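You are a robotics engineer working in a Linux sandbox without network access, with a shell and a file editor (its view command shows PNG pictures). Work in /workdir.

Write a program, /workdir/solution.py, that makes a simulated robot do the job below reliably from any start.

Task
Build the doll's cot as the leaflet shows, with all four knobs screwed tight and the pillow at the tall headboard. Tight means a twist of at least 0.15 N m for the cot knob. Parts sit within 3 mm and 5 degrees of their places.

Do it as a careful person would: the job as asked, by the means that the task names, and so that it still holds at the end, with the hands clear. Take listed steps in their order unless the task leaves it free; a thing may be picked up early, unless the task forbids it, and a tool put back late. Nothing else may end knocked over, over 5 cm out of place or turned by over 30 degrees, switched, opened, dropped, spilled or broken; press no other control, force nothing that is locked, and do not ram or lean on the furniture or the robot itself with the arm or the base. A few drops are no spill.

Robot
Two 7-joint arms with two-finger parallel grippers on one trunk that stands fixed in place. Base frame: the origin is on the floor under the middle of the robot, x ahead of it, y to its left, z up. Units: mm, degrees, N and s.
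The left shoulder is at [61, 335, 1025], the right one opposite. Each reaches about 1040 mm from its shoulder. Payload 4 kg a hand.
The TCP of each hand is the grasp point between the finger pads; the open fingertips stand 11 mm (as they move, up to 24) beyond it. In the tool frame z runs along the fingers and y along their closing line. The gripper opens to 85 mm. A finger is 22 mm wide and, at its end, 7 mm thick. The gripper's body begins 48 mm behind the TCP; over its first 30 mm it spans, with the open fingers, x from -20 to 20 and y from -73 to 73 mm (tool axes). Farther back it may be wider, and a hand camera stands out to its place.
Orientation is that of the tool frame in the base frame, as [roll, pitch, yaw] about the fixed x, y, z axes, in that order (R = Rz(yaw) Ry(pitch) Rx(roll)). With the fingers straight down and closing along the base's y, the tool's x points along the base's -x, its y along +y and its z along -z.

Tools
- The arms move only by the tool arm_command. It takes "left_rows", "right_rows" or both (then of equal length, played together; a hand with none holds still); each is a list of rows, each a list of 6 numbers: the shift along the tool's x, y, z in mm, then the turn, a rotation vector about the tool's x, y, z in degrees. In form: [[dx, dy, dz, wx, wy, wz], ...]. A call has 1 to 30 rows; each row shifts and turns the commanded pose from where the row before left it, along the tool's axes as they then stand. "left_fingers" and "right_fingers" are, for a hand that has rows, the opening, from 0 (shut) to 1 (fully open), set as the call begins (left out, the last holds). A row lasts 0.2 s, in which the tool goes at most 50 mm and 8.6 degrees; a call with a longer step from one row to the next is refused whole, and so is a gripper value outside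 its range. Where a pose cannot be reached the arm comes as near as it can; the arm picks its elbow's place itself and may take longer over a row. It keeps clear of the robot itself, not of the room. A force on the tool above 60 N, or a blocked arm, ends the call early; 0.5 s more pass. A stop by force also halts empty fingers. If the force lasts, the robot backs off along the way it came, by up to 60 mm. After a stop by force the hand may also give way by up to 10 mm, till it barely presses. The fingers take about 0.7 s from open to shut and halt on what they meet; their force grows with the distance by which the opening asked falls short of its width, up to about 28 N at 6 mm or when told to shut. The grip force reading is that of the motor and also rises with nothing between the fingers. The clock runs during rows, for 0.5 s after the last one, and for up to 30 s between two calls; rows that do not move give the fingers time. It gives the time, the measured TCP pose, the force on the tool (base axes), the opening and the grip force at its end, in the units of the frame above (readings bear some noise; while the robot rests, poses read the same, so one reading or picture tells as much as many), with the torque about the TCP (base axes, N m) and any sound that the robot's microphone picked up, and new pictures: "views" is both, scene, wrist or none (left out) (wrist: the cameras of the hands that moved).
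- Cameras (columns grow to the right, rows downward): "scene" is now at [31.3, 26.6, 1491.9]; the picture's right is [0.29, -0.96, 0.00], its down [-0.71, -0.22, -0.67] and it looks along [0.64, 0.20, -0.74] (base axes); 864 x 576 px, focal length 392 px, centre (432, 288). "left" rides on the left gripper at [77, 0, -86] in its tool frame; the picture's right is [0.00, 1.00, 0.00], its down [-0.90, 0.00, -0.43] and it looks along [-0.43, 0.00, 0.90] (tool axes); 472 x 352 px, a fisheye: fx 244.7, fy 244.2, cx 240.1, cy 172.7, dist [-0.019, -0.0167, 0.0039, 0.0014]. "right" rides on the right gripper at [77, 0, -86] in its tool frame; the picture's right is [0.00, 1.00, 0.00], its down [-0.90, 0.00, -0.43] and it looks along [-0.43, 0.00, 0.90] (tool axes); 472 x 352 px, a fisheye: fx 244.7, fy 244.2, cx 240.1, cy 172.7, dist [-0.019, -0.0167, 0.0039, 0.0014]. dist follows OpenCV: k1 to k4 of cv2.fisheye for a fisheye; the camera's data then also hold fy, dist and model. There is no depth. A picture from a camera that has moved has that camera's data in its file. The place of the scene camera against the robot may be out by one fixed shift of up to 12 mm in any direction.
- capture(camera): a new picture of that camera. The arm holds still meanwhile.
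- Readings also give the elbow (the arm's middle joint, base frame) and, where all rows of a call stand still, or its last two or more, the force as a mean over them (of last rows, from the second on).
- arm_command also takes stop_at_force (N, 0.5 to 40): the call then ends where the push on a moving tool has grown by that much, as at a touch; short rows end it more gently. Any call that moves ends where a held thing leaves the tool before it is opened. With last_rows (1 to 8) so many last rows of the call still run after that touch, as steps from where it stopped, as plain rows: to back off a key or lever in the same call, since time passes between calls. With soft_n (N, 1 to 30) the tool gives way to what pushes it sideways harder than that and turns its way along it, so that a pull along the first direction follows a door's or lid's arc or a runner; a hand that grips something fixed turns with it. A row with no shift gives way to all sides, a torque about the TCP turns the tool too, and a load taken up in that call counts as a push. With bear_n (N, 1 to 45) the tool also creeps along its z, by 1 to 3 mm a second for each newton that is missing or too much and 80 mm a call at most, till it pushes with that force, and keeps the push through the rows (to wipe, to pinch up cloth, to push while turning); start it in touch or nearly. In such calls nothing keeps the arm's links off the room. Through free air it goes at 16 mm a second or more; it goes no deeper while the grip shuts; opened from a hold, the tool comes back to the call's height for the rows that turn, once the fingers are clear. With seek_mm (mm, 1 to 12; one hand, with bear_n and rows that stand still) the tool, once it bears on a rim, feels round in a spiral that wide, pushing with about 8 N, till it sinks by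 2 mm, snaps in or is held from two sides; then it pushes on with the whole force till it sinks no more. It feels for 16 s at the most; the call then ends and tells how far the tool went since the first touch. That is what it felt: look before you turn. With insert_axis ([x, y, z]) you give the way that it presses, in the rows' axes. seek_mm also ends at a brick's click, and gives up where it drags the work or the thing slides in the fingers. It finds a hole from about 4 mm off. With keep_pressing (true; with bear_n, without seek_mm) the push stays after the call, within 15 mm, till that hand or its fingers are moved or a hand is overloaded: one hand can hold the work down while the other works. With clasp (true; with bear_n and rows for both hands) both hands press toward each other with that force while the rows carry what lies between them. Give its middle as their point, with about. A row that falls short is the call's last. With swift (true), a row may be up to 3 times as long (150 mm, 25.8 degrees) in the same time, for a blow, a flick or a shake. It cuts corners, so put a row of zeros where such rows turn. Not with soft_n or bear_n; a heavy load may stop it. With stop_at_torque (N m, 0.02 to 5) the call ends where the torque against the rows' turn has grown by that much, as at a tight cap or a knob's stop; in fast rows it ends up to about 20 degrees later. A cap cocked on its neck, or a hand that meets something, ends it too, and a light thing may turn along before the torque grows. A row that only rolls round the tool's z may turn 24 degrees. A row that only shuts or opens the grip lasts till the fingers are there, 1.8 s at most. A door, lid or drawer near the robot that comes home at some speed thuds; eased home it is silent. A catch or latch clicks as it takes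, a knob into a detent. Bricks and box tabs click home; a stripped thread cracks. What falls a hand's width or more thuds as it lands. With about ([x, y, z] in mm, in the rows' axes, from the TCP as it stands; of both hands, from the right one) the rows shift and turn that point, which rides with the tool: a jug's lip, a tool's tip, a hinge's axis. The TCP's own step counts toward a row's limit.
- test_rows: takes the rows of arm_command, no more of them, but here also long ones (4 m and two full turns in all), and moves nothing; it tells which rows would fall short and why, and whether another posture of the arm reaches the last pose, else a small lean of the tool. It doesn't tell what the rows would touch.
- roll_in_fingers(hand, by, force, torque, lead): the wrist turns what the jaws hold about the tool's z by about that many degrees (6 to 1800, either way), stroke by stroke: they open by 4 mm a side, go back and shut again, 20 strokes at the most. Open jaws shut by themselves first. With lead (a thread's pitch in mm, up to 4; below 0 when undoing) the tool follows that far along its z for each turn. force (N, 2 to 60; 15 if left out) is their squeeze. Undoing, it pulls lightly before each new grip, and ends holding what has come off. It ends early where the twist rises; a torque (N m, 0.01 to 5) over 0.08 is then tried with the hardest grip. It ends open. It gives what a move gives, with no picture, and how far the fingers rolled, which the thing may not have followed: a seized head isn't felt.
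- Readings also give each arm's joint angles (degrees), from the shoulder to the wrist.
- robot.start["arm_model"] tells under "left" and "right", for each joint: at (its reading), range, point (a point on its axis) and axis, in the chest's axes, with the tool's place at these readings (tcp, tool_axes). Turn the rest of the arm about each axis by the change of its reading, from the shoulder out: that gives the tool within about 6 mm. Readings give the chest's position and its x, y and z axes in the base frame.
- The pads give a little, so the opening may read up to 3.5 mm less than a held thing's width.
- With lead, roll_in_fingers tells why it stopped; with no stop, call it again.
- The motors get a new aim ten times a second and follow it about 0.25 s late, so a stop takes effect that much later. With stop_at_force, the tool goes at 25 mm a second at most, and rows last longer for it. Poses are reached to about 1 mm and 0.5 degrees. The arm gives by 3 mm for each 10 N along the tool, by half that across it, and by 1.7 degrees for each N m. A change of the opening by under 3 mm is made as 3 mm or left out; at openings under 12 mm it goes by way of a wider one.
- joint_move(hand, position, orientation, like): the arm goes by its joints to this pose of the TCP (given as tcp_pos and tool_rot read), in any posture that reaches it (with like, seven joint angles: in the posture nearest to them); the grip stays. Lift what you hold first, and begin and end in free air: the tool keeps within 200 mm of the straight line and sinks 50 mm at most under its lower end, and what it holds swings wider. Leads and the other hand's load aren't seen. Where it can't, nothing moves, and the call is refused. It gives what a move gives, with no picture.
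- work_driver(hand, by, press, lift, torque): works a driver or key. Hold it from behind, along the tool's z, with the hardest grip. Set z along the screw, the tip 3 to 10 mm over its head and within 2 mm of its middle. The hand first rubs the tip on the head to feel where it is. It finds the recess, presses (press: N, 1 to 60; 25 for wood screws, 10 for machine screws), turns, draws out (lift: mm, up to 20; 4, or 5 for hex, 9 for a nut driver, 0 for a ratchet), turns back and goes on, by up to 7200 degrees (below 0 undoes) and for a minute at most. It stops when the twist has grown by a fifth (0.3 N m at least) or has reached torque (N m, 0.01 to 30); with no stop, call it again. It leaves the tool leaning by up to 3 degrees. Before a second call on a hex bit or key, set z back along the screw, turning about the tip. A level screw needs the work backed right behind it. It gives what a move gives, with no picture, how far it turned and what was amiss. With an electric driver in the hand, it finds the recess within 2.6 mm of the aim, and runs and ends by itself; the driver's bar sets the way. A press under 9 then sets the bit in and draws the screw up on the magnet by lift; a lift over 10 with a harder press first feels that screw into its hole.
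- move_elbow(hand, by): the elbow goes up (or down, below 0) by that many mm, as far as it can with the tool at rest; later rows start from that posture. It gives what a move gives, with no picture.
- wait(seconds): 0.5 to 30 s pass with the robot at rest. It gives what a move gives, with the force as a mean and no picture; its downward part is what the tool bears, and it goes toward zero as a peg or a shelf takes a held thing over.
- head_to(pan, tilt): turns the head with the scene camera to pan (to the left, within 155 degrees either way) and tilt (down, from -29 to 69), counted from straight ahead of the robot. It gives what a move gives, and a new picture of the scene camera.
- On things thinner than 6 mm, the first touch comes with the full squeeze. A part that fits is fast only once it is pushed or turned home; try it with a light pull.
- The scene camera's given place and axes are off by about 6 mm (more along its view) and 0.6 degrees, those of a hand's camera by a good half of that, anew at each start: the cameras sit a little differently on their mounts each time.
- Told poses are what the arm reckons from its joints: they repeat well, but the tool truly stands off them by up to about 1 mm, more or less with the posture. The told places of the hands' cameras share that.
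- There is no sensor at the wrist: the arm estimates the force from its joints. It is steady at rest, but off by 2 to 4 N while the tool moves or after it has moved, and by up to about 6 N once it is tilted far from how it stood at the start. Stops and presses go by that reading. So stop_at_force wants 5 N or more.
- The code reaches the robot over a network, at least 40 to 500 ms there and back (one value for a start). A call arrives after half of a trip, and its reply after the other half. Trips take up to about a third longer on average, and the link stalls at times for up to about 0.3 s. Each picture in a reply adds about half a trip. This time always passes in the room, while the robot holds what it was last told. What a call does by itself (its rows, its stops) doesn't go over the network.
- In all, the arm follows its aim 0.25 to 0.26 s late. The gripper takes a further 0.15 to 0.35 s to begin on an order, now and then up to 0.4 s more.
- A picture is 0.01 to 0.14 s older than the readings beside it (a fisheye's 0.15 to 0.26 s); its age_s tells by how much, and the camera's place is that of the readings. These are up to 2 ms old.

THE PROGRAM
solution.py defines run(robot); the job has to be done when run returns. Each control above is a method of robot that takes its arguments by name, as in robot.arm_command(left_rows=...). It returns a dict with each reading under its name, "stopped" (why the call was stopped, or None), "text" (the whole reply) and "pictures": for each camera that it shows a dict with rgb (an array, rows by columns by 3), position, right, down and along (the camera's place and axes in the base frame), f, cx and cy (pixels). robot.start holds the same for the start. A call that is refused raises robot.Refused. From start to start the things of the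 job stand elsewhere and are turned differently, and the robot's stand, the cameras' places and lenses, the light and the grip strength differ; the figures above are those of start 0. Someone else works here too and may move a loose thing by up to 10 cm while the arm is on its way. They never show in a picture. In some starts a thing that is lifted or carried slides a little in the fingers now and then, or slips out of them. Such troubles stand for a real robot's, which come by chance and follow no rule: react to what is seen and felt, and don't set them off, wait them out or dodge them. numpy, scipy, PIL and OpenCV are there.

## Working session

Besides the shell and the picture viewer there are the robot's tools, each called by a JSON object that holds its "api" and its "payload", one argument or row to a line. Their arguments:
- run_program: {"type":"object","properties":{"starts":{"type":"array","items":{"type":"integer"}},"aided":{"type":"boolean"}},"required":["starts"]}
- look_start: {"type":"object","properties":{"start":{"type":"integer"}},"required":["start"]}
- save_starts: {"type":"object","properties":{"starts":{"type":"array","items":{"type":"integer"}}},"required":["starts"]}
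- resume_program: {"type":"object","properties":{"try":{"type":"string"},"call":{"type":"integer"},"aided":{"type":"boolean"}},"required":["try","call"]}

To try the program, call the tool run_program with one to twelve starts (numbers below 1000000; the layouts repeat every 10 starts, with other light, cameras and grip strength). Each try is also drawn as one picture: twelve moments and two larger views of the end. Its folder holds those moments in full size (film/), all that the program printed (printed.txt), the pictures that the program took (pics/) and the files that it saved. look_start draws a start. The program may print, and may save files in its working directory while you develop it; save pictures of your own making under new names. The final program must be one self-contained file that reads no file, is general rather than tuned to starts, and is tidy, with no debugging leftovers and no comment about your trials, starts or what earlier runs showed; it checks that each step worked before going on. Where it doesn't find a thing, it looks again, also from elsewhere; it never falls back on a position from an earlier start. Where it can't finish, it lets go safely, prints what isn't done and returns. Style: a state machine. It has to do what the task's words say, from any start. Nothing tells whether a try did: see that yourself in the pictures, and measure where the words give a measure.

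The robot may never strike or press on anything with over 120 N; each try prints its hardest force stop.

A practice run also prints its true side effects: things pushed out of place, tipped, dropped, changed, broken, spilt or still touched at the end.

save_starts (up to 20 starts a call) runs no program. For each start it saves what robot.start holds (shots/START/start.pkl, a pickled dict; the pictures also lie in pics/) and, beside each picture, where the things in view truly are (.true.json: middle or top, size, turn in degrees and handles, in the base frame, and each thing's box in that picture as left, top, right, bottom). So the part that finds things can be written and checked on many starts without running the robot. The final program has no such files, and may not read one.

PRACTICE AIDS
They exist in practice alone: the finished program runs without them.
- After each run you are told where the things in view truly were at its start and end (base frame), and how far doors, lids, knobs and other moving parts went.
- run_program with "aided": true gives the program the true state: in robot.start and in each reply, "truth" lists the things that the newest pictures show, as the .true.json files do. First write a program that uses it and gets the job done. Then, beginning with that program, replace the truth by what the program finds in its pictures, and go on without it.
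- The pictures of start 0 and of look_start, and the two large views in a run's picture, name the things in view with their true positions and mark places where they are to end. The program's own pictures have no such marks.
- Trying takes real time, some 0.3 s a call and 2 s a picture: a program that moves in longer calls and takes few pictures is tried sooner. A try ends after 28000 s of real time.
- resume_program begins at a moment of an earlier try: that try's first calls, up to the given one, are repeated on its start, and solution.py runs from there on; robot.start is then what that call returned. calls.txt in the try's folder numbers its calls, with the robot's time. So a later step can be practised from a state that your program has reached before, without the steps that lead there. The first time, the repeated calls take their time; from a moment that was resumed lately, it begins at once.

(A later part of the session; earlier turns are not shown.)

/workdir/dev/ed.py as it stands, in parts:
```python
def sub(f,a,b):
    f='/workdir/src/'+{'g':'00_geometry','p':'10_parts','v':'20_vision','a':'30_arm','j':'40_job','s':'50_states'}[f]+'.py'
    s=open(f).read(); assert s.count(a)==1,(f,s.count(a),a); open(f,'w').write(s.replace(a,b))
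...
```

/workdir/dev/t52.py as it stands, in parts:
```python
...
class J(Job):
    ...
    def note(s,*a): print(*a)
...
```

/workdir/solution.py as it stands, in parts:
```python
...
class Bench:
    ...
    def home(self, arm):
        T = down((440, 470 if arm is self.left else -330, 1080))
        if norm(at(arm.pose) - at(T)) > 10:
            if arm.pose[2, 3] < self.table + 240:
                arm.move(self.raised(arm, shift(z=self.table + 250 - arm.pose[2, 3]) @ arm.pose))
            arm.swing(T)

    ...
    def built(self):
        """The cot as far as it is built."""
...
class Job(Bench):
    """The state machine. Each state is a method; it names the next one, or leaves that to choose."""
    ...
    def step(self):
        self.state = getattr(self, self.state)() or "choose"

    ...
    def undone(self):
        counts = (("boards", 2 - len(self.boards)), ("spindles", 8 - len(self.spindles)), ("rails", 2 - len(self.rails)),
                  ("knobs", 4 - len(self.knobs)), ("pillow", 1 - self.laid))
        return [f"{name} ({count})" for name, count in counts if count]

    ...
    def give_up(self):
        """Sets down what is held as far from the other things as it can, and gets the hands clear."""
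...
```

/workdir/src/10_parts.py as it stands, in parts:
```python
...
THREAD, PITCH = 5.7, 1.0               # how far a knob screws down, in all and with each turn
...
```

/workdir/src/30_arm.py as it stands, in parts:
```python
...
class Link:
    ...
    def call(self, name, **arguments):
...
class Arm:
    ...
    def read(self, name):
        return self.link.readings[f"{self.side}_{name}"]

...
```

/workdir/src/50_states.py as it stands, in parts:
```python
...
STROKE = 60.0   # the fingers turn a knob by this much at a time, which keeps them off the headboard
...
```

```bash
cd /workdir && sed -n 1,310p src/50_states.py
```

```text
# ---------------------------------------------------------------- the job

LEAN = 18.0   # the hand that sets a board leans by this in the board's plane, for reach
SEARCH = ((0, 0), (0, 0), (1.5, 0), (-1.5, 0), (0, 1.5), (0, -1.5))   # where a part that will not go in is tried
HOPS = {FOOTBOARD: [0.0] * 2, HEADBOARD: [0.0] * 2, SPINDLE: [], RAIL: [2.0] * 12,   # and how far aside, without lifting it off
        KNOB: [1.3] * 5 + [2.8] * 8 + [0.0]}
RAIL_LEAD = 1.0   # holes that are seen aslant put the rail this much too far along the cot
NECK = 82.0   # a spindle is gripped this high
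HEEL = 58.0   # from the hand's middle to that of the pillow that it pushes
ON_SIDE = 103.0   # a knob that lies on its side is tipped by this much
TIP_OVER = {RAIL: 62.0, KNOB: 90.0}   # turned back by this much, a part that lies on its side falls upright
STROKE = 60.0   # the fingers turn a knob by this much at a time, which keeps them off the headboard
WATCH = shift(10, -10, 60 + TIP) @ turn(y=12) @ down((0, 0, 0), -90)   # from where the left hand sees the headboard's feet


def crown_grasp(board, depth):
    """The hand astride the board's crown, in the board's frame."""
    s = board.end
    return aimed((-3 * s, board.top - depth, 0), (s * sin(LEAN), -cos(LEAN), 0), (s, 0, 0))


def leg_grasps():
    """The fingers on either side of a lying board's leg, just short of the panel and of the table."""
    grasps = []
    for lean in range(-5, 50, 5):
        corner = 10.2 + max(0.0, 22 * sin(lean) - 10.5) * cos(lean) / max(sin(lean), 0.1)
        way = np.array([0, sin(lean), -cos(lean)])
        for x in (-ROW_Y, ROW_Y):
            tip = np.array([x, corner - 11 * cos(lean), -6.5 + 11 * abs(sin(lean))])
            grasps.append((abs(lean - 23) + 15 * (lean < 5), aimed(tip - TIP * way, way, (0, 1, 0))))
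    return grasps


def top_grasps(tip, yaws, leans=(0,)):
    """The hand from above with its fingertips at that height in the part's frame."""
    return [(abs(lean), flat(0, 0, tip + 11 * abs(sin(lean)), yaw) @ turn(y=-lean) @ down((0, 0, TIP)))
            for yaw in yaws for lean in leans]


def spread(grasps, places):
    return [(cost + abs(x) / 3, shift(x) @ G) for cost, G in grasps for x in places]


# How each part may be gripped: only to move it, to build it in, and to turn it back when it lies tipped.
GRASPS = {RAIL: spread(top_grasps(-5, (0, 180), (0, 20, -20)), (0, -45, 45, -90, 90)),
          KNOB: top_grasps(-10, range(0, 360, 15), (0, 15, -15, -28)), PILLOW: top_grasps(-7, (0, 180), (0, 15, -15)),
          FALLEN: [(cost + abs(skew), turn(z=skew) @ G) for skew in (0, 30, -30)
                   for cost, G in spread(top_grasps(-4.5, (0, 180), (0, 15, -15, -30, -45, -55)), (0, -25, 25))]}
BUILDING = {RAIL: top_grasps(-5, (0, 180)), KNOB: top_grasps(-11, range(0, 360, 15)), PILLOW: top_grasps(-7, (0, 180), (7,)),
            FOOTBOARD: leg_grasps(), HEADBOARD: leg_grasps(),
            FALLEN: [(cost, turn(z=end) @ shift(-18) @ G) for cost, G in top_grasps(-4.5, (0,), (0, 15, -15)) for end in (0, 180)]}
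RIGHTING = {RAIL: top_grasps(-3, (0, 180)), KNOB: [(0, turn(x=-25) @ down((0, 0, TIP - 5), 90))]}


class Job(Bench):
    """The state machine. Each state is a method; it names the next one, or leaves that to choose."""

    def __init__(self, robot):
        super().__init__(robot)
        self.state = "survey"
        self.troubles, self.steps = Counter(), Counter()
        self.unpressed = None   # a board that stands in its holes and is still to be pressed home
        self.stud = None        # where a knob stands that is still to be screwed down
        self.parking = None     # where the load is to be put down, if it is only carried to another place
        self.misses = 0         # how often the load has not gone into its place
        self.laid = False

    def step(self):
        self.state = getattr(self, self.state)() or "choose"

    def run(self):
        while self.state != "end":
            stage = tuple(self.undone())
            self.steps[stage] += 1
            if self.troubles[stage] >= 8 or self.steps[stage] > 120:
                self.state = "give_up"
            try:
                self.step()
            except Trouble as trouble:
                self.note('TROUBLE', self.state, trouble)
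                self.troubles[stage] += 1
                self.state = "recover"

    def undone(self):
        counts = (("boards", 2 - len(self.boards)), ("spindles", 8 - len(self.spindles)), ("rails", 2 - len(self.rails)),
                  ("knobs", 4 - len(self.knobs)), ("pillow", 1 - self.laid))
        return [f"{name} ({count})" for name, count in counts if count]

    def choose(self):
        """The next thing to do, in the leaflet's order."""
        load = self.left.load or self.right.load
        if self.rack is None:
            return "survey"
        if self.unpressed:
            return "press_board"
        if load and self.parking is not None:
            return "park"
        if not self.boards and not load and (self.in_the_way(RAIL, 50) or self.in_the_way(KNOB, 25)):
            return "clear_way"
        if self.boards and not self.rails and not load and self.off_site():
            return "bring_near"
        if len(self.boards) < 2:
            return "show_board" if self.taker.load else "hand_over" if load else "fetch_board"
        if len(self.spindles) < 8:
            return "stand_spindle" if load is FALLEN else "set_spindle" if load else "fetch_spindle" if self.racked else "fetch_fallen"
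        if len(self.rails) < 2:
            return "set_rail" if load else "fetch_rail"
        if len(self.knobs) < 4:
            return "screw" if self.stud else "set_knob" if load else "fetch_knob"
        if not self.laid:
            return "lay_pillow" if load else "nudge" if self.lined_up(self.loose[PILLOW][0]) else "fetch_pillow"
        return "finish"

    def recover(self):
        """Notes what has left the fingers, gets the hands clear and measures the cot anew."""
        for arm in (self.left, self.right):
            arm.rows(STILL * 4)
            if arm.load and not arm.holds(arm.width, 3):
                self.lose(arm)
            if not arm.load:
                arm.grip(min(arm.opening + 14, 85))
                if arm.pose[2, 3] < self.table + 240:
                    arm.move(arm.pose @ shift(z=-50))
        for arm in (self.left, self.right):
            if not arm.load:
                self.home(arm)
        if not self.left.load and not self.right.load:
            self.parking = None
            if self.rack is not None:
                self.find_cot(self.left)
            if self.lost:
                self.loose[self.lost][-1] = self.find(self.lost, self.loose[self.lost][-1])
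                self.lost = None

    def give_up(self):
        """Sets down what is held as far from the other things as it can, and gets the hands clear."""
        for arm in (self.right, self.left):
            with suppress(Trouble):
                if arm.load:
                    points = self.clutter()
                    spots = along((590, -60, self.table), (590, 640 if arm is self.left else 100, self.table), 20)
                    spot = max(spots, key=lambda p: norm((points - p)[:, :2]).min())
                    way = spot - place(arm.pose, at(arm.held))
                    self.travel(arm, self.raised(arm, shift(*way) @ arm.pose))
                    arm.feel(-220 * UP, 7)
            with suppress(Trouble):
                arm.let_go(arm.opening + 20)
                arm.move(arm.pose @ shift(z=-50))
            with suppress(Trouble):
                self.home(arm)
        return "end"

    def finish(self):
        for arm in (self.left, self.right):
            self.home(arm)
        return "end"

    # ------------------------------------------------------------ before the first step

    def survey(self):
        self.cot = self.seek([], BASE, 1)[0]
        heights = self.calibrate(self.right, ((300, 0, 0), (300, 60, 0), (300, -50, 0)))
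        heights += self.calibrate(self.left, ((300, 0, 10), (270, 80, 0), (270, -80, 0)))
        self.table = np.median(heights) - PLATE_TOP
        self.cot = flat(*at(self.cot)[:2], self.level(BASE), 135 + wrap(yaw_of(self.cot) - 135, 180))
        views = []
        for part, count in ((RAIL, 2), (KNOB, 4), (PILLOW, 1), (FOOTBOARD, 1), (HEADBOARD, 1)):
            self.loose[part] = self.seek(views, part, count)
        self.rack = self.seek(views, RACK, 1)[0]
        self.note(self.table, {p.name: [(*at(T)[:2].round().tolist(), round(yaw_of(T))) for T in v] for p, v in self.loose.items()}, at(self.rack), at(self.cot), yaw_of(self.cot))

    def calibrate(self, arm, stands):
        """Finds how the camera truly sits: its place by the open pads, its tilt by the level base."""
        shots = [(self.look(arm, at(self.cot), *stand, fingers=85), arm.pose) for stand in stands]
        for _ in range(3):
            for view, _ in shots:
                view.pose = arm.mount
            pads, support = fit([view for view, _ in shots], PADS, np.eye(4), (0, 1, 2, 5))
            mount, bases = inv(pads) @ arm.mount, []
            for view, tool in shots:
                view.pose = tool @ mount
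                T, share = fit([view], BASE, self.cot, range(6), reaches=(12, 6, 3, 2, 2))
                if share > 0.7 and angle(T[:3, 2], UP) < 2.5:
                    bases.append((T, np.degrees(np.cross(T[:3, 2], UP)) @ view.pose[:3, :3]))
            if support < 0.5 or len(bases) < 2:
                raise Trouble(f"the {arm.side} camera could not be set")
            arm.mount = mount @ turn(*np.mean([tilt for _, tilt in bases], axis=0))
        self.note(arm.side, untwist(inv(MOUNT) @ arm.mount), [T[2, 3].round(1) for T, _ in bases])
        self.cot = flat(*at(bases[-1][0]), yaw_of(bases[-1][0]))
        return [T[2, 3] for T, _ in bases]

    def site(self):
        """Where the cot is built: the left hand reaches all of it upright, and the rack is clear of it."""
        return flat(615, min(265.0, self.rack[1, 3] - 240), self.level(BASE), 90)

    def drag_path(self):
        """Poses of the base on its way to the site: toward the robot first, so that it has room to turn."""
        site, swing = self.site(), wrap(90 - yaw_of(self.cot))
        middle = at(site) + [np.clip(self.cot[0, 3] - site[0, 3], 0, abs(swing)), 0, 0]
        return ([flat(*p, yaw_of(self.cot)) for p in along(at(self.cot), middle, 8)]
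                + [flat(*middle, a[0]) for a in along([yaw_of(self.cot)], [yaw_of(self.cot) + swing], 2.5)]
                + [flat(*p, 90) for p in along(middle, at(site), 8)] + [site])

    def in_the_way(self, part, margin):
        shape = np.c_[part.plan[0], np.zeros(len(part.plan[0]))] if part is not RAIL else part.holes
        path = self.drag_path()
        return [i for i, T in enumerate(self.loose[part])
                if min(norm(np.maximum(np.abs(place(inv(B) @ T, shape)[:, :2]) - [134, 78], 0)).min() for B in path) < margin]

    def off_site(self):
        miss = untwist(inv(self.site()) @ self.cot)
        slack = 1 if len(self.boards) < 2 else 3
        return norm(miss[:2]) > 14 * slack or abs(miss[5]) > 5 * slack

    def clear_way(self):
        """Picks up what lies where the cot is to be built."""
        part, blocking = next((part, blocking) for part, margin in ((RAIL, 50), (KNOB, 25))
                              for blocking in [self.in_the_way(part, margin)] if blocking)
        self.ferry(part, blocking[0])

    def ferry(self, part, index):
        """Picks up a part that is to lie elsewhere, with a hand that reaches both places."""
        arm = self.right if part is not RAIL and self.best_grasp(self.right, part, self.loose[part][index], GRASPS[part]) is not None else self.left
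        self.carry(arm, part, index, GRASPS[part])

    def carry(self, arm, part, index, grasps):
        """Finds a free place, for a rail beyond the rack and for the rest between the hands, and picks the part up."""
        wish = flat(self.rack[0, 3] - 70, self.rack[1, 3] + 235, 0, -90) if part is RAIL else flat(560, 10, 0)
        self.parking = self.free_spot(self.look(arm, at(wish) + [30, 0, 0], 380, 0, 15, 85), part, self.loose[part][index], wish)
        self.take(arm, part, index, grasps)

    def fetch(self, arm, part, index):
        """Takes the part with that hand, or first brings it to where the hand has reach and room, or turns it upright."""
        tilt = self.tilt_of(part, index) if part in self.dropped and part in RIGHTING else 0
        grasps = RIGHTING[part] if tilt else BUILDING[part]
        if self.best_grasp(arm, part, self.loose[part][index], grasps, 3) is None:
            self.ferry(part, index)
        elif tilt:
            self.carry(arm, part, index, grasps)
            arm.held = arm.held @ turn(x=ON_SIDE - tilt if tilt > ON_SIDE + 15 else -TIP_OVER[part])
        else:
            self.take(arm, part, index, grasps)

    def park(self):
        """Puts the load down, turned so that the hand has reach and room; a dropped knob also so that it can be righted."""
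        arm = self.left if self.left.load else self.right
        part, points = arm.load, self.clutter()

        def cost(pose):
            T = pose @ inv(arm.held)
            faults = 2 * (not arm.reaches(T, 715)) + 2 * (room(T, arm.opening + 16, points) < 0)
            faults += part is KNOB and part in self.dropped and self.best_grasp(self.left, part, pose, RIGHTING[part], 5) is None
            return 500 * faults + abs(arm.joints(T)[6]) / 3 + arm.stretch(T)

        self.put_down(arm, min((self.parking @ turn(z=a) for a in range(0, 360, max(part.period, 15))), key=cost))
        self.parking = None

    # ------------------------------------------------------------ step 2: the boards

    @property
    def board(self):
        return HEADBOARD if self.boards else FOOTBOARD

    @property
    def taker(self):
        return self.right if self.boards else self.left

    def station(self, rise):
        """Where a board changes hands: face up, with its crown toward the taker and raised by so much."""
        s = self.taker.sign
        return aimed((640, -10 - 50 * s, self.table + 130), (0, -s * sin(rise), cos(rise)), (s, 0, 0))

    def fetch_board(self):
        self.take(self.other(self.taker), self.board, 0, BUILDING[self.board])

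    def hand_over(self):
        """The hand that has lifted the board by a leg gives it to the other, which takes it by the crown."""
        board, taker, giver = self.board, self.taker, self.other(self.taker)
        self.travel(giver, self.station(53 - angle(giver.held[:3, 2], -UP) / 2) @ inv(giver.held))
        if not self.in_hand(giver, giver.view(), (1, 2, 3), reaches=(14, 8, 5, 3, 2, 2), cue="light"):
            raise Trouble(f"the {board.name} is not seen in the hand")
        self.receive(taker, board, giver.pose @ giver.held, crown_grasp(board, 22), 8, 130)

    def receive(self, taker, part, pose, G, width, distance):
        """The taker comes from that distance and grips, at G, the part that the other hand holds at pose."""
        giver, goal = self.other(taker), pose @ G
        taker.move(goal @ shift(z=-distance), goal @ shift(z=-55), fingers=40)
        taker.settle(goal @ shift(z=-55), 0.8)
        if taker.feel(at(goal) - at(taker.pose), 9):
            raise Trouble(f"the {taker.side} hand met the {part.name}")
        taker.grip(0)
        if not taker.holds(width):
            raise Trouble(f"the {taker.side} hand has not got the {part.name}")
        taker.hold(part, inv(G))
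        giver.let_go(36)
        giver.move(giver.pose @ shift(z=-60))

    def show_board(self):
        """The free hand's camera measures how the board sits in the other hand."""
        taker, viewer, s = self.taker, self.other(self.taker), self.taker.sign
        if apart(taker.pose @ taker.held, self.station(40)) > 60:
            self.travel(taker, self.station(40) @ inv(taker.held))
        stand = aimed((0, 0, 0), (0, s * cos(68), -sin(68)), (0, s, 0))
        viewer.move(shift(*place(taker.pose @ taker.held, [0, 45, 0]) - 220 * stand[:3, 2]) @ stand @ turn(y=6) @ shift(*-at(MOUNT)))
        if not self.in_hand(taker, viewer.view(), (0, 1, 5), reaches=(12, 8, 5, 3, 2, 2)):
            raise Trouble(f"the {self.board.name} is not seen in the hand")
        self.home(viewer)
        taker.move(shift(z=70) @ taker.pose)
```

```bash
cd /workdir && sed -n 311,620p src/50_states.py
```

```text
        return "set_board"

    def plug(self, arm, seat, rest, clear, slack, free, watcher=None):
        """Sets the load into its seat on the cot.

        It first stands the load at rest beside the seat, which tells how far it reaches from the fingers now, and
        looks at it there. Then it comes down from clear over the seat, and has to get within slack of it.
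        """
        name = arm.load.name
        self.hover(arm, shift(z=20) @ rest @ inv(arm.held))
        goal = self.cot @ rest @ inv(arm.held)
        arm.settle(shift(z=18) @ goal, 1.0)
        if not arm.feel(-35 * UP, 7, 2.0):
            raise Trouble(f"the {name} is not in the hand")
        self.note(name, 'slid', round(arm.pose[2, 3] - goal[2, 3], 1))
        arm.held = inv(arm.pose) @ shift(z=goal[2, 3] - arm.pose[2, 3]) @ arm.pose @ arm.held
        view = self.hover(watcher, WATCH, fingers=0) if watcher else arm.view()
        self.in_hand(arm, view, free)
        if watcher:
            watcher.move(self.raised(watcher, self.cot @ shift(60) @ WATCH))
        elif not self.check_cot(arm, view):
            raise Trouble("the cot has moved")
        goal = self.cot @ shift(*SEARCH[self.misses % len(SEARCH)]) @ seat @ inv(arm.held)
        arm.move(shift(z=goal[2, 3] + clear - arm.pose[2, 3]) @ arm.pose, shift(z=clear) @ goal)
        arm.settle(shift(z=clear) @ goal)
        if not -3 < self.lower(arm, goal, slack) < slack:
            self.misses += 1
            if arm.feel(at(goal) + (clear + 10) * UP - at(arm.pose), 6):
                arm.shake(-clear / 2)
            raise Trouble(f"the {name} does not go into its place")
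        self.misses = 0

    def lower(self, arm, goal, slack):
        """Lowers the load toward goal; tells how far over it the load has stopped.

        A board that rests on the plate, or a rail on a stud, is shaken. A rail would drag a spindle along, so there it hops.
        So does a knob, which must not be lifted off while it may still catch its thread.
        """
        hops = [r * np.array([-sin(135 * i), cos(135 * i)]) for i, r in enumerate(HOPS[arm.load])]
        while True:
            arm.feel((goal[2, 3] - 8 - arm.pose[2, 3]) * UP, 8 + 3 * (self.misses // 2 % 3), 1.5)
            high = arm.pose[2, 3] - goal[2, 3]
            self.note('high', (at(arm.pose) - at(goal)).round(1), arm.read('force'))
            if high < slack or not hops:
                return high
            hop = hops.pop(0)
            if arm.load is KNOB or arm.load is RAIL and high < PIN + 1.5:
                arm.move(shift(*hop, high + (2 if arm.load is KNOB else 4)) @ goal)
            else:
                arm.shake(2)

    def set_board(self):
        board, arm = self.board, self.taker
        watcher = self.left if board is HEADBOARD else None
        self.plug(arm, board.seat, shift(0, -8, DOWEL) @ board.seat, DOWEL + 3, 2.5, (0, 2, 4, 5) if watcher else (0,), watcher)
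        arm.let_go(30)
        self.boards.append(board)
        self.unpressed = board
        arm.move(arm.pose @ shift(z=-60))

    def press_board(self):
        board = self.unpressed
        arm, s = self.left if board is FOOTBOARD else self.right, board.end
        lean = next((a for a in range(0, 40, 5) if arm.reaches(self.cot @ board.seat @ aimed(
            (0, board.top + 40, 0), (s * sin(a), -cos(a), 0), (0, 0, 1)), 690)), 35)
        way = np.array([s * sin(lean), -cos(lean), 0])
        tips = [board.seat @ aimed([0, board.top + 7 * sin(lean), 0] - TIP * way, way, (0, 0, side)) for side in (1, -1)]
        goal = min(tips, key=lambda T: abs(arm.joints(self.cot @ T)[6]))
        self.home(self.other(arm))
        self.hover(arm, shift(z=25) @ goal, fingers=0)
        goal = self.cot @ goal
        arm.move(shift(z=14) @ goal)
        arm.feel(-25 * UP, 8, 3.0)
        for force in (22, 38):
            arm.feel(-40 * UP, force, 2.5)
            high = arm.pose[2, 3] - goal[2, 3]
            self.note('press', force, at(arm.pose) - at(goal), arm.read('force'))
            if high < 1.5:
                break
        arm.move(shift(z=40) @ goal)
        if not -4 < high < 1.5:
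            raise Trouble(f"the {board.name} is not home")
        self.unpressed = None

    def bring_near(self):
        """Slides the base to the site by its footboard."""
        arm, grasp = self.left, FOOTBOARD.seat @ crown_grasp(FOOTBOARD, 32)
        self.home(self.right)
        self.hover(arm, grasp @ shift(z=-65), fingers=30)
        arm.move(self.cot @ grasp @ shift(z=-60))
        if arm.feel(at(self.cot @ grasp) - at(arm.pose), 9):
            raise Trouble("the hand met the footboard")
        arm.grip(0)
        if not arm.holds(8):
            raise Trouble("the footboard is not between the fingers")
        path = [arm.pose] + [B @ inv(self.cot) @ arm.pose for B in self.drag_path()]
        arm.rows([untwist(inv(a) @ b) for a, b in zip(path, path[1:])])
        self.cot, self.unpressed = self.site(), FOOTBOARD
        arm.grip(30)
        arm.move(arm.pose @ shift(z=-70))
        self.find_cot(arm)

    # ------------------------------------------------------------ step 3: the spindles

    def fetch_spindle(self):
        arm = self.left
        self.home(self.right)
        grasp = down((0, 0, NECK), 0 if self.rack[1, 0] > 0 else 180)
        hole = self.racked[0]
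        self.travel(arm, self.rack @ shift(*hole) @ shift(z=45) @ grasp, fingers=26)
        T, support = fit([arm.view()], RACK, self.rack, around=self.scene(but=self.rack))
        if support < 0.4 or apart(T, self.rack) > 9:
            self.rack = self.find(RACK, self.rack)
            raise Trouble("the rack is not where it was seen")
        self.rack = T
        goal = self.rack @ shift(*hole) @ grasp
        arm.settle(shift(z=40) @ goal, 0.6)
        if arm.feel(at(goal) - at(arm.pose), 9):
            raise Trouble("the fingers met a spindle")
        arm.settle(goal, 0.6)
        arm.grip(0)
        self.racked.pop(0)
        if not arm.holds(11.7):
            raise Trouble("no spindle is between the fingers")
        arm.hold(SPINDLE, inv(grasp) @ turn(z=yaw_of(grasp)))
        self.lift(arm)

    def fetch_fallen(self):
        """Takes a spindle that is missing from the rack from wherever it has rolled to."""
        if not self.loose[FALLEN]:
            self.loose[FALLEN].append(self.find(FALLEN, self.cot.copy()))
        self.fetch(self.right, FALLEN, 0)

    def stand_spindle(self):
        """The right hand holds the fallen spindle upright, and the left takes it from above."""
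        giver = self.right
        held = like(giver.held, np.eye(4), 180) @ shift(-POST_TOP / 2) @ turn(y=90)
        self.travel(giver, flat(600, 170, self.table + 205, 43) @ inv(held))
        self.receive(self.left, SPINDLE, giver.pose @ held, down((0, 0, NECK)), 11.7, 75)
        self.home(giver)

    def set_spindle(self):
        arm = self.left
        hole = next((x, y) for y in (-ROW_Y, ROW_Y) for x in SPINDLE_X if (x, y) not in self.spindles)
        self.plug(arm, shift(*hole), shift(*hole) @ shift(-14, 0, PIN), PIN + 3, 3, (0, 1))
        arm.let_go(26)
        self.spindles.append(hole)
        arm.move(shift(z=50) @ arm.pose)

    # ------------------------------------------------------------ step 4: the rails

    def fetch_rail(self):
        self.fetch(self.left, RAIL, 0)

    def set_rail(self):
        arm = self.left
        row = next(y for y in (-ROW_Y, ROW_Y) if y not in self.rails)
        seat = flat(RAIL_LEAD, row, RAIL_TOP - RAIL.height, yaw_of(arm.held))
        self.plug(arm, seat, shift(7, 0, STUD_TOP - POST_TOP) @ seat, STUD_TOP - POST_TOP + 3, 1.5, (0, 1, 5))
        arm.let_go(32)
        self.rails.append(row)
        arm.move(shift(z=50) @ arm.pose)

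    # ------------------------------------------------------------ step 5: the knobs

    def fetch_knob(self):
        self.fetch(self.left, KNOB, np.argmin([self.left.stretch(down(at(T))) for T in self.loose[KNOB]]))

    def set_knob(self):
        arm = self.left
        x, y = next((x, y) for x in (POST_X, -POST_X) for y in (ROW_Y, -ROW_Y) if (x, y) not in self.knobs)
        arm.held = shift(*at(arm.held)) @ turn(x=180)
        seat = flat(x, y, RAIL_TOP + BALL_UP + THREAD, -90)
        self.plug(arm, seat, shift(-28 * np.sign(x), 0, -THREAD) @ seat, 6, 1.2, (0,))
        self.stud, arm.load = (x, y), None
        arm.roll(STROKE / 2, push=1.0)
        arm.let_go(35)
        for stroke in range(int((THREAD / PITCH - 1) * 360 / STROKE)):
            if stroke % 6 == 0:
                self.link.call("move_elbow", hand=arm.side, by=200)
                arm.move(self.cot @ self.astride(self.stud) @ turn(z=STROKE))
            arm.roll(-STROKE, fingers=35)
            arm.roll(STROKE, fingers=0)
            if not arm.holds(24):
                arm.hold(KNOB, shift(z=TIP - 6))
                self.lose(arm)
                self.stud = None
                raise Trouble("the knob is not on its stud")
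        arm.grip(35)

    def astride(self, stud):
        """The hand round the knob on that stud at the beginning of a stroke, in the cot's frame."""
        return shift(*stud, RAIL_TOP + BALL_UP - 6) @ down((0, 0, TIP), STROKE / 2 - 90)

    def screw(self):
        """Turns the knob stroke by stroke till it resists, then on with the hardest grip, till it resists for good."""
        arm = self.left
        self.hover(arm, shift(z=30) @ self.astride(self.stud), fingers=35)
        start = self.cot @ self.astride(self.stud)
        arm.settle(shift(z=30) @ start, 0.6)
        if arm.feel(at(start) - at(arm.pose), 9):
            raise Trouble("the fingers met the knob")
        forced = False
        for stroke in range(int(1.5 * THREAD / PITCH * 360 / STROKE)):
            if stroke % 6 == 0:
                self.link.call("move_elbow", hand=arm.side, by=200)
            arm.move(start)
            reply = self.link.call("roll_in_fingers", hand=arm.side, by=STROKE, force=15, torque=0.2, lead=PITCH)
            resists = reply["stopped"]
            if resists:
                self.note('roll', stroke, reply["stopped"], reply["fingers rolled"])
            if resists and forced:
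                break
            forced = bool(resists)
            if resists:
                arm.move(start)
                arm.grip(0)
                arm.roll(0.7 * STROKE, step=5)
                self.note('hard', arm.read('torque')[2], arm.read('grasp_force'))
                arm.grip(35)
        else:
            raise Trouble("the knob does not get tight")
        top = shift(z=6 + BALL) @ start
        arm.move(shift(z=14) @ top)
        arm.grip(0)
        arm.feel(-22 * UP, 6, 2.0)
        high = arm.pose[2, 3] - top[2, 3]
        self.note('knob high', round(high, 1))
        arm.move(shift(z=25) @ top)
        if abs(high) > 2.5:
            raise Trouble("the knob is not down on the rail")
        self.knobs.append(self.stud)
        self.stud = None

    # ------------------------------------------------------------ step 6: the pillow

    def lined_up(self, pillow):
        """Whether the pillow lies across the mattress so that a push brings it to its place."""
        x, y, _, _, _, yaw = untwist(inv(self.cot) @ pillow)
        return self.in_cot(pillow) and (x < -45 or x < 0 and abs(y) < 6 and abs(wrap(yaw - 90, 180)) < 8)

    def fetch_pillow(self):
        self.fetch(self.left, PILLOW, 0)

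    def lay_pillow(self):
        """Lays the pillow on the mattress, as near to the headboard as the hand has room."""
        arm = self.left
        seat = flat(-28, 0, MATTRESS_TOP + PILLOW.height, yaw_of(arm.held) - 90)
        self.hover(arm, shift(z=125) @ seat @ inv(arm.held))
        goal = self.cot @ seat @ inv(arm.held)
        arm.move(shift(z=100) @ goal)
        arm.settle(shift(z=100) @ goal, 0.7)
        arm.feel(-80 * UP, 9)
        arm.settle(shift(z=20) @ goal, 0.5)
        arm.feel(-20.5 * UP, 7, 3.0)
        self.note('pillow', at(arm.pose) - at(goal), arm.opening, arm.read('grasp_force'))
        arm.let_go(56)
        self.loose[PILLOW].append(self.cot @ seat)
        arm.move(shift(z=60) @ arm.pose, shift(z=125) @ arm.pose)

    def nudge(self):
        """Pushes the pillow along the mattress with the back of a finger, in stages, and steers it by that finger."""
        arm, hand = self.left, down((0, 0, MATTRESS_TOP + 2 + TIP), -90)
        heel, pushed = HEEL, None
        for _ in range(8):
            view = self.hover(arm, shift(0, 12, 135) @ hand, fingers=48)
            guess = self.loose[PILLOW][0]
            T, support = fit([view], PILLOW, guess, around=self.scene(but=guess), reaches=(14, 8, 5, 3, 2, 2))
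            if support < 0.5:
                raise Trouble("the pillow is not seen on the mattress")
            self.loose[PILLOW][0] = T
            x, y, _ = place(inv(self.cot), at(T))
            askew = wrap(yaw_of(inv(self.cot) @ T) - 90, 180)
            self.note('pillow at', round(x, 1), round(y, 1), round(askew, 1), round(support, 2), pushed and round(pushed - x, 1))
            heel, left = heel if pushed is None else pushed - x, x - PILLOW_X
            if left < 1.2:
                if np.hypot(left, y) > 3 or abs(askew) > 5:
                    raise Trouble("the pillow is off its place")
                self.laid = True
                return
            length = left if left < 10 else min(left - 6, 25)
            line = self.cot @ flat(x, y, 0, 0 if left < 10 else np.clip(heading((left - 6, y)), -5, 5))
            start = line @ shift(heel + 5) @ hand
            arm.move(shift(z=100) @ start)
            if arm.feel(at(start) - at(arm.pose), 9):
                raise Trouble("the fingers met something in the cot")
            arm.settle(start, 0.6)
            arm.feel(at(line @ shift(heel - length) @ hand) - at(arm.pose), 9, 3.0)
            pushed = place(inv(self.cot), at(arm.pose))[0]
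            self.loose[PILLOW][0] = line @ shift(-length) @ inv(line) @ T
            back = line @ shift(6) @ inv(line) @ arm.pose
            arm.move(back, shift(z=135) @ back)
        raise Trouble("the pillow does not get to the headboard")
```

```bash
cd /workdir && cp -r src old/src_ctx10a && cat dev/ed.py && cd dev && cat > /tmp/ed1.py <<'EOF'
exec(open('ed.py').read())
sub('s', "RAIL: [2.0] * 12,   # and how far aside, without lifting it off", "RAIL: [2.0, 2.0, 1.2] * 9,   # and how far aside, without lifting it off")
sub('s', """            reply = self.link.call("roll_in_fingers", hand=arm.side, by=STROKE, force=15, torque=0.2, lead=PITCH)
            resists = reply["stopped"]
            if resists:
                self.note('roll', stroke, reply["stopped"], reply["fingers rolled"])
""", """            resists = self.link.call("roll_in_fingers", hand=arm.side, by=STROKE, force=15, torque=0.2, lead=PITCH)["stopped"]
            resists and self.note('roll', stroke, resists, self.link.readings["fingers rolled"])
""")
EOF
python /tmp/ed1.py; cd ..; grep -n "note(" src/*.py | wc -l; ls runs | tail -5; ls runs/048_start49 | head -20; head -c 1500 runs/048_start49/calls.txt
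```

```text
def sub(f,a,b):
    f='/workdir/src/'+{'g':'00_geometry','p':'10_parts','v':'20_vision','a':'30_arm','j':'40_job','s':'50_states'}[f]+'.py'
    s=open(f).read(); assert s.count(a)==1,(f,s.count(a),a); open(f,'w').write(s.replace(a,b))
def between(f,a,b,new):
    f='/workdir/src/'+{'g':'00_geometry','p':'10_parts','v':'20_vision','a':'30_arm','j':'40_job','s':'50_states'}[f]+'.py'
    s=open(f).read(); assert s.count(a)==1,(f,s.count(a),a); i=s.index(a); j=s.index(b,i+1) if b else len(s); open(f,'w').write(s[:i]+new+s[j:])
14
048_start60
048_start65
048_start66
049_start40
050_start40
calls.txt
film
film.png
log.pkl
pics
printed.txt
solution.py
states.pkl
trace.txt
1 7.5 s joint_move
2 13.3 s arm_command
3 14.1 s arm_command
4 16.1 s joint_move
5 18.8 s arm_command
6 19.6 s arm_command
7 23.1 s arm_command
8 23.9 s arm_command
9 26.9 s arm_command
10 27.7 s arm_command
11 32.1 s arm_command
12 32.9 s arm_command
13 34.2 s arm_command
14 39.5 s joint_move
15 42.5 s arm_command
16 43.3 s arm_command
17 46.8 s arm_command
18 47.5 s arm_command
19 53.0 s arm_command
20 53.8 s arm_command
21 57.5 s arm_command
22 58.2 s arm_command
23 60.2 s joint_move
24 63.0 s arm_command
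25 63.8 s arm_command
26 67.6 s joint_move
27 70.2 s arm_command
28 71.0 s arm_command
29 71.8 s arm_command
30 76.0 s arm_command
31 76.8 s arm_command
32 77.8 s arm_command
33 78.8 s arm_command
34 80.8 s arm_command
35 81.9 s arm_command
36 82.9 s arm_command
37 85.0 s arm_command
38 89.7 s arm_command
39 91.5 s arm_command
40 93.5 s arm_command
41 94.4 s arm_command
42 95.6 s arm_command
43 98.8 s arm_command
44 99.6 s arm_command
45 100.5 s arm_command
46 103.8 s arm_command
47 104.6 s arm_command
48 105.5 s arm_command
49 107.7 s arm_command
50 108.7 s arm_command
51 110.0 s arm_command
52 111.0 s arm_command
53 112.2 s arm_command
54 118.4 s arm_command
55 120.4 s arm_command
56 121.6 s arm_command
57 122.5 s arm_command
58 124.7 s arm_command
59 129.6 s joint_move
60 130.4 s arm_command
61 133.8 s arm_command
62 134.6 s arm_command
63 136.2 s arm_command
64 137.9 s arm_command
65 138.9 s arm_command
66 139.9 s arm_command
67 140.8 s arm_command
68 141.8 s arm_comm
```

```bash
cd /workdir/dev && cat > /tmp/ed2.py <<'EOF'
exec(open('ed.py').read())
sub('s', """                self.state = "give_up"
            try:
                self.step()
            except Trouble as trouble:
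                self.note('TROUBLE', self.state, trouble)
""", """                return self.give_up()
            try:
                self.step()
            except (Trouble, ArithmeticError, LookupError, ValueError, cv2.error) as trouble:
                print(f"{self.state}: {trouble}")
                self.note('trouble', self.state, repr(trouble))
""")
sub('s', """                self.home(arm)
        return "end"

    def finish""", """                self.home(arm)

    def finish""")
EOF
python /tmp/ed2.py; cd ..
cat > final.sh <<'EOF'
#!/bin/bash
# final.sh: the program as it is handed in
cd /workdir
cat src/*.py | grep -v 'self\.note(' > solution.py
cat >> solution.py <<'END'


def run(robot):
    job = Job(robot)
    job.run()
    print("Not done: " + ", ".join(job.undone()) if job.undone() else "The cot is built.")
END
python -m py_compile solution.py && echo built && cp solution.py final_solution.py
EOF
chmod +x final.sh; ./final.sh; python -m pyflakes solution.py 2>&1 | head; grep -n "note\b\|open(\|truth\|DEV" solution.py; wc solution.py; awk '{ if (length($0) > 140) print FILENAME": "FNR": "length($0) }' solution.py
```

```text
built
python3.13: No module named pyflakes
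 1589  9862 76621 solution.py
solution.py: 282: 147
solution.py: 1215: 148
```

```bash
cd /workdir && cat > dev/unused.py <<'EOF'
import ast,collections,sys
src=open('/workdir/solution.py').read(); t=ast.parse(src)
loads=collections.Counter()
for n in ast.walk(t):
    if isinstance(n,ast.Name) and isinstance(n.ctx,ast.Load): loads[n.id]+=1
    if isinstance(n,ast.Attribute) and isinstance(n.ctx,ast.Load): loads[n.attr]+=1
    if isinstance(n,ast.Constant) and isinstance(n.value,str): loads[n.value]+=1
for n in ast.walk(t):
    if isinstance(n,(ast.FunctionDef,ast.ClassDef)) and not loads[n.name] and not n.name.startswith('__'): print('def',n.name,n.lineno)
    if isinstance(n,ast.Attribute) and isinstance(n.ctx,ast.Store) and not loads[n.attr]: print('attr',n.attr,n.lineno)
    if isinstance(n,(ast.Import,ast.ImportFrom)):
        for a in n.names:
            if not loads[(a.asname or a.name)]: print('import',a.name)
for n in t.body:
    if isinstance(n,ast.Assign):
        for m in ast.walk(n):
            if isinstance(m,ast.Name) and isinstance(m.ctx,ast.Store) and not loads[m.id]: print('global',m.id,m.lineno)
for f in ast.walk(t):
    if isinstance(f,ast.FunctionDef):
        st={m.id for m in ast.walk(f) if isinstance(m,ast.Name) and isinstance(m.ctx,ast.Store)}|{a.arg for a in f.args.args}
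        ld={m.id for m in ast.walk(f) if isinstance(m,ast.Name) and isinstance(m.ctx,ast.Load)}
        for v in st-ld-{'_','self'}: print('local',f.name,v)
EOF
python dev/unused.py; sed -n '282p;1215p' solution.py
```

```text
def hit 335
SPINDLE = Spindle("spindle", "wood", [Solid("wood", circle(6.2), 0, POST_TOP, 12.0), Solid("wood", circle(3, 4), -PIN, POST_TOP + PIN, 12.0)], 6.0)
        arm = self.right if part is not RAIL and self.best_grasp(self.right, part, self.loose[part][index], GRASPS[part]) is not None else self.left
```

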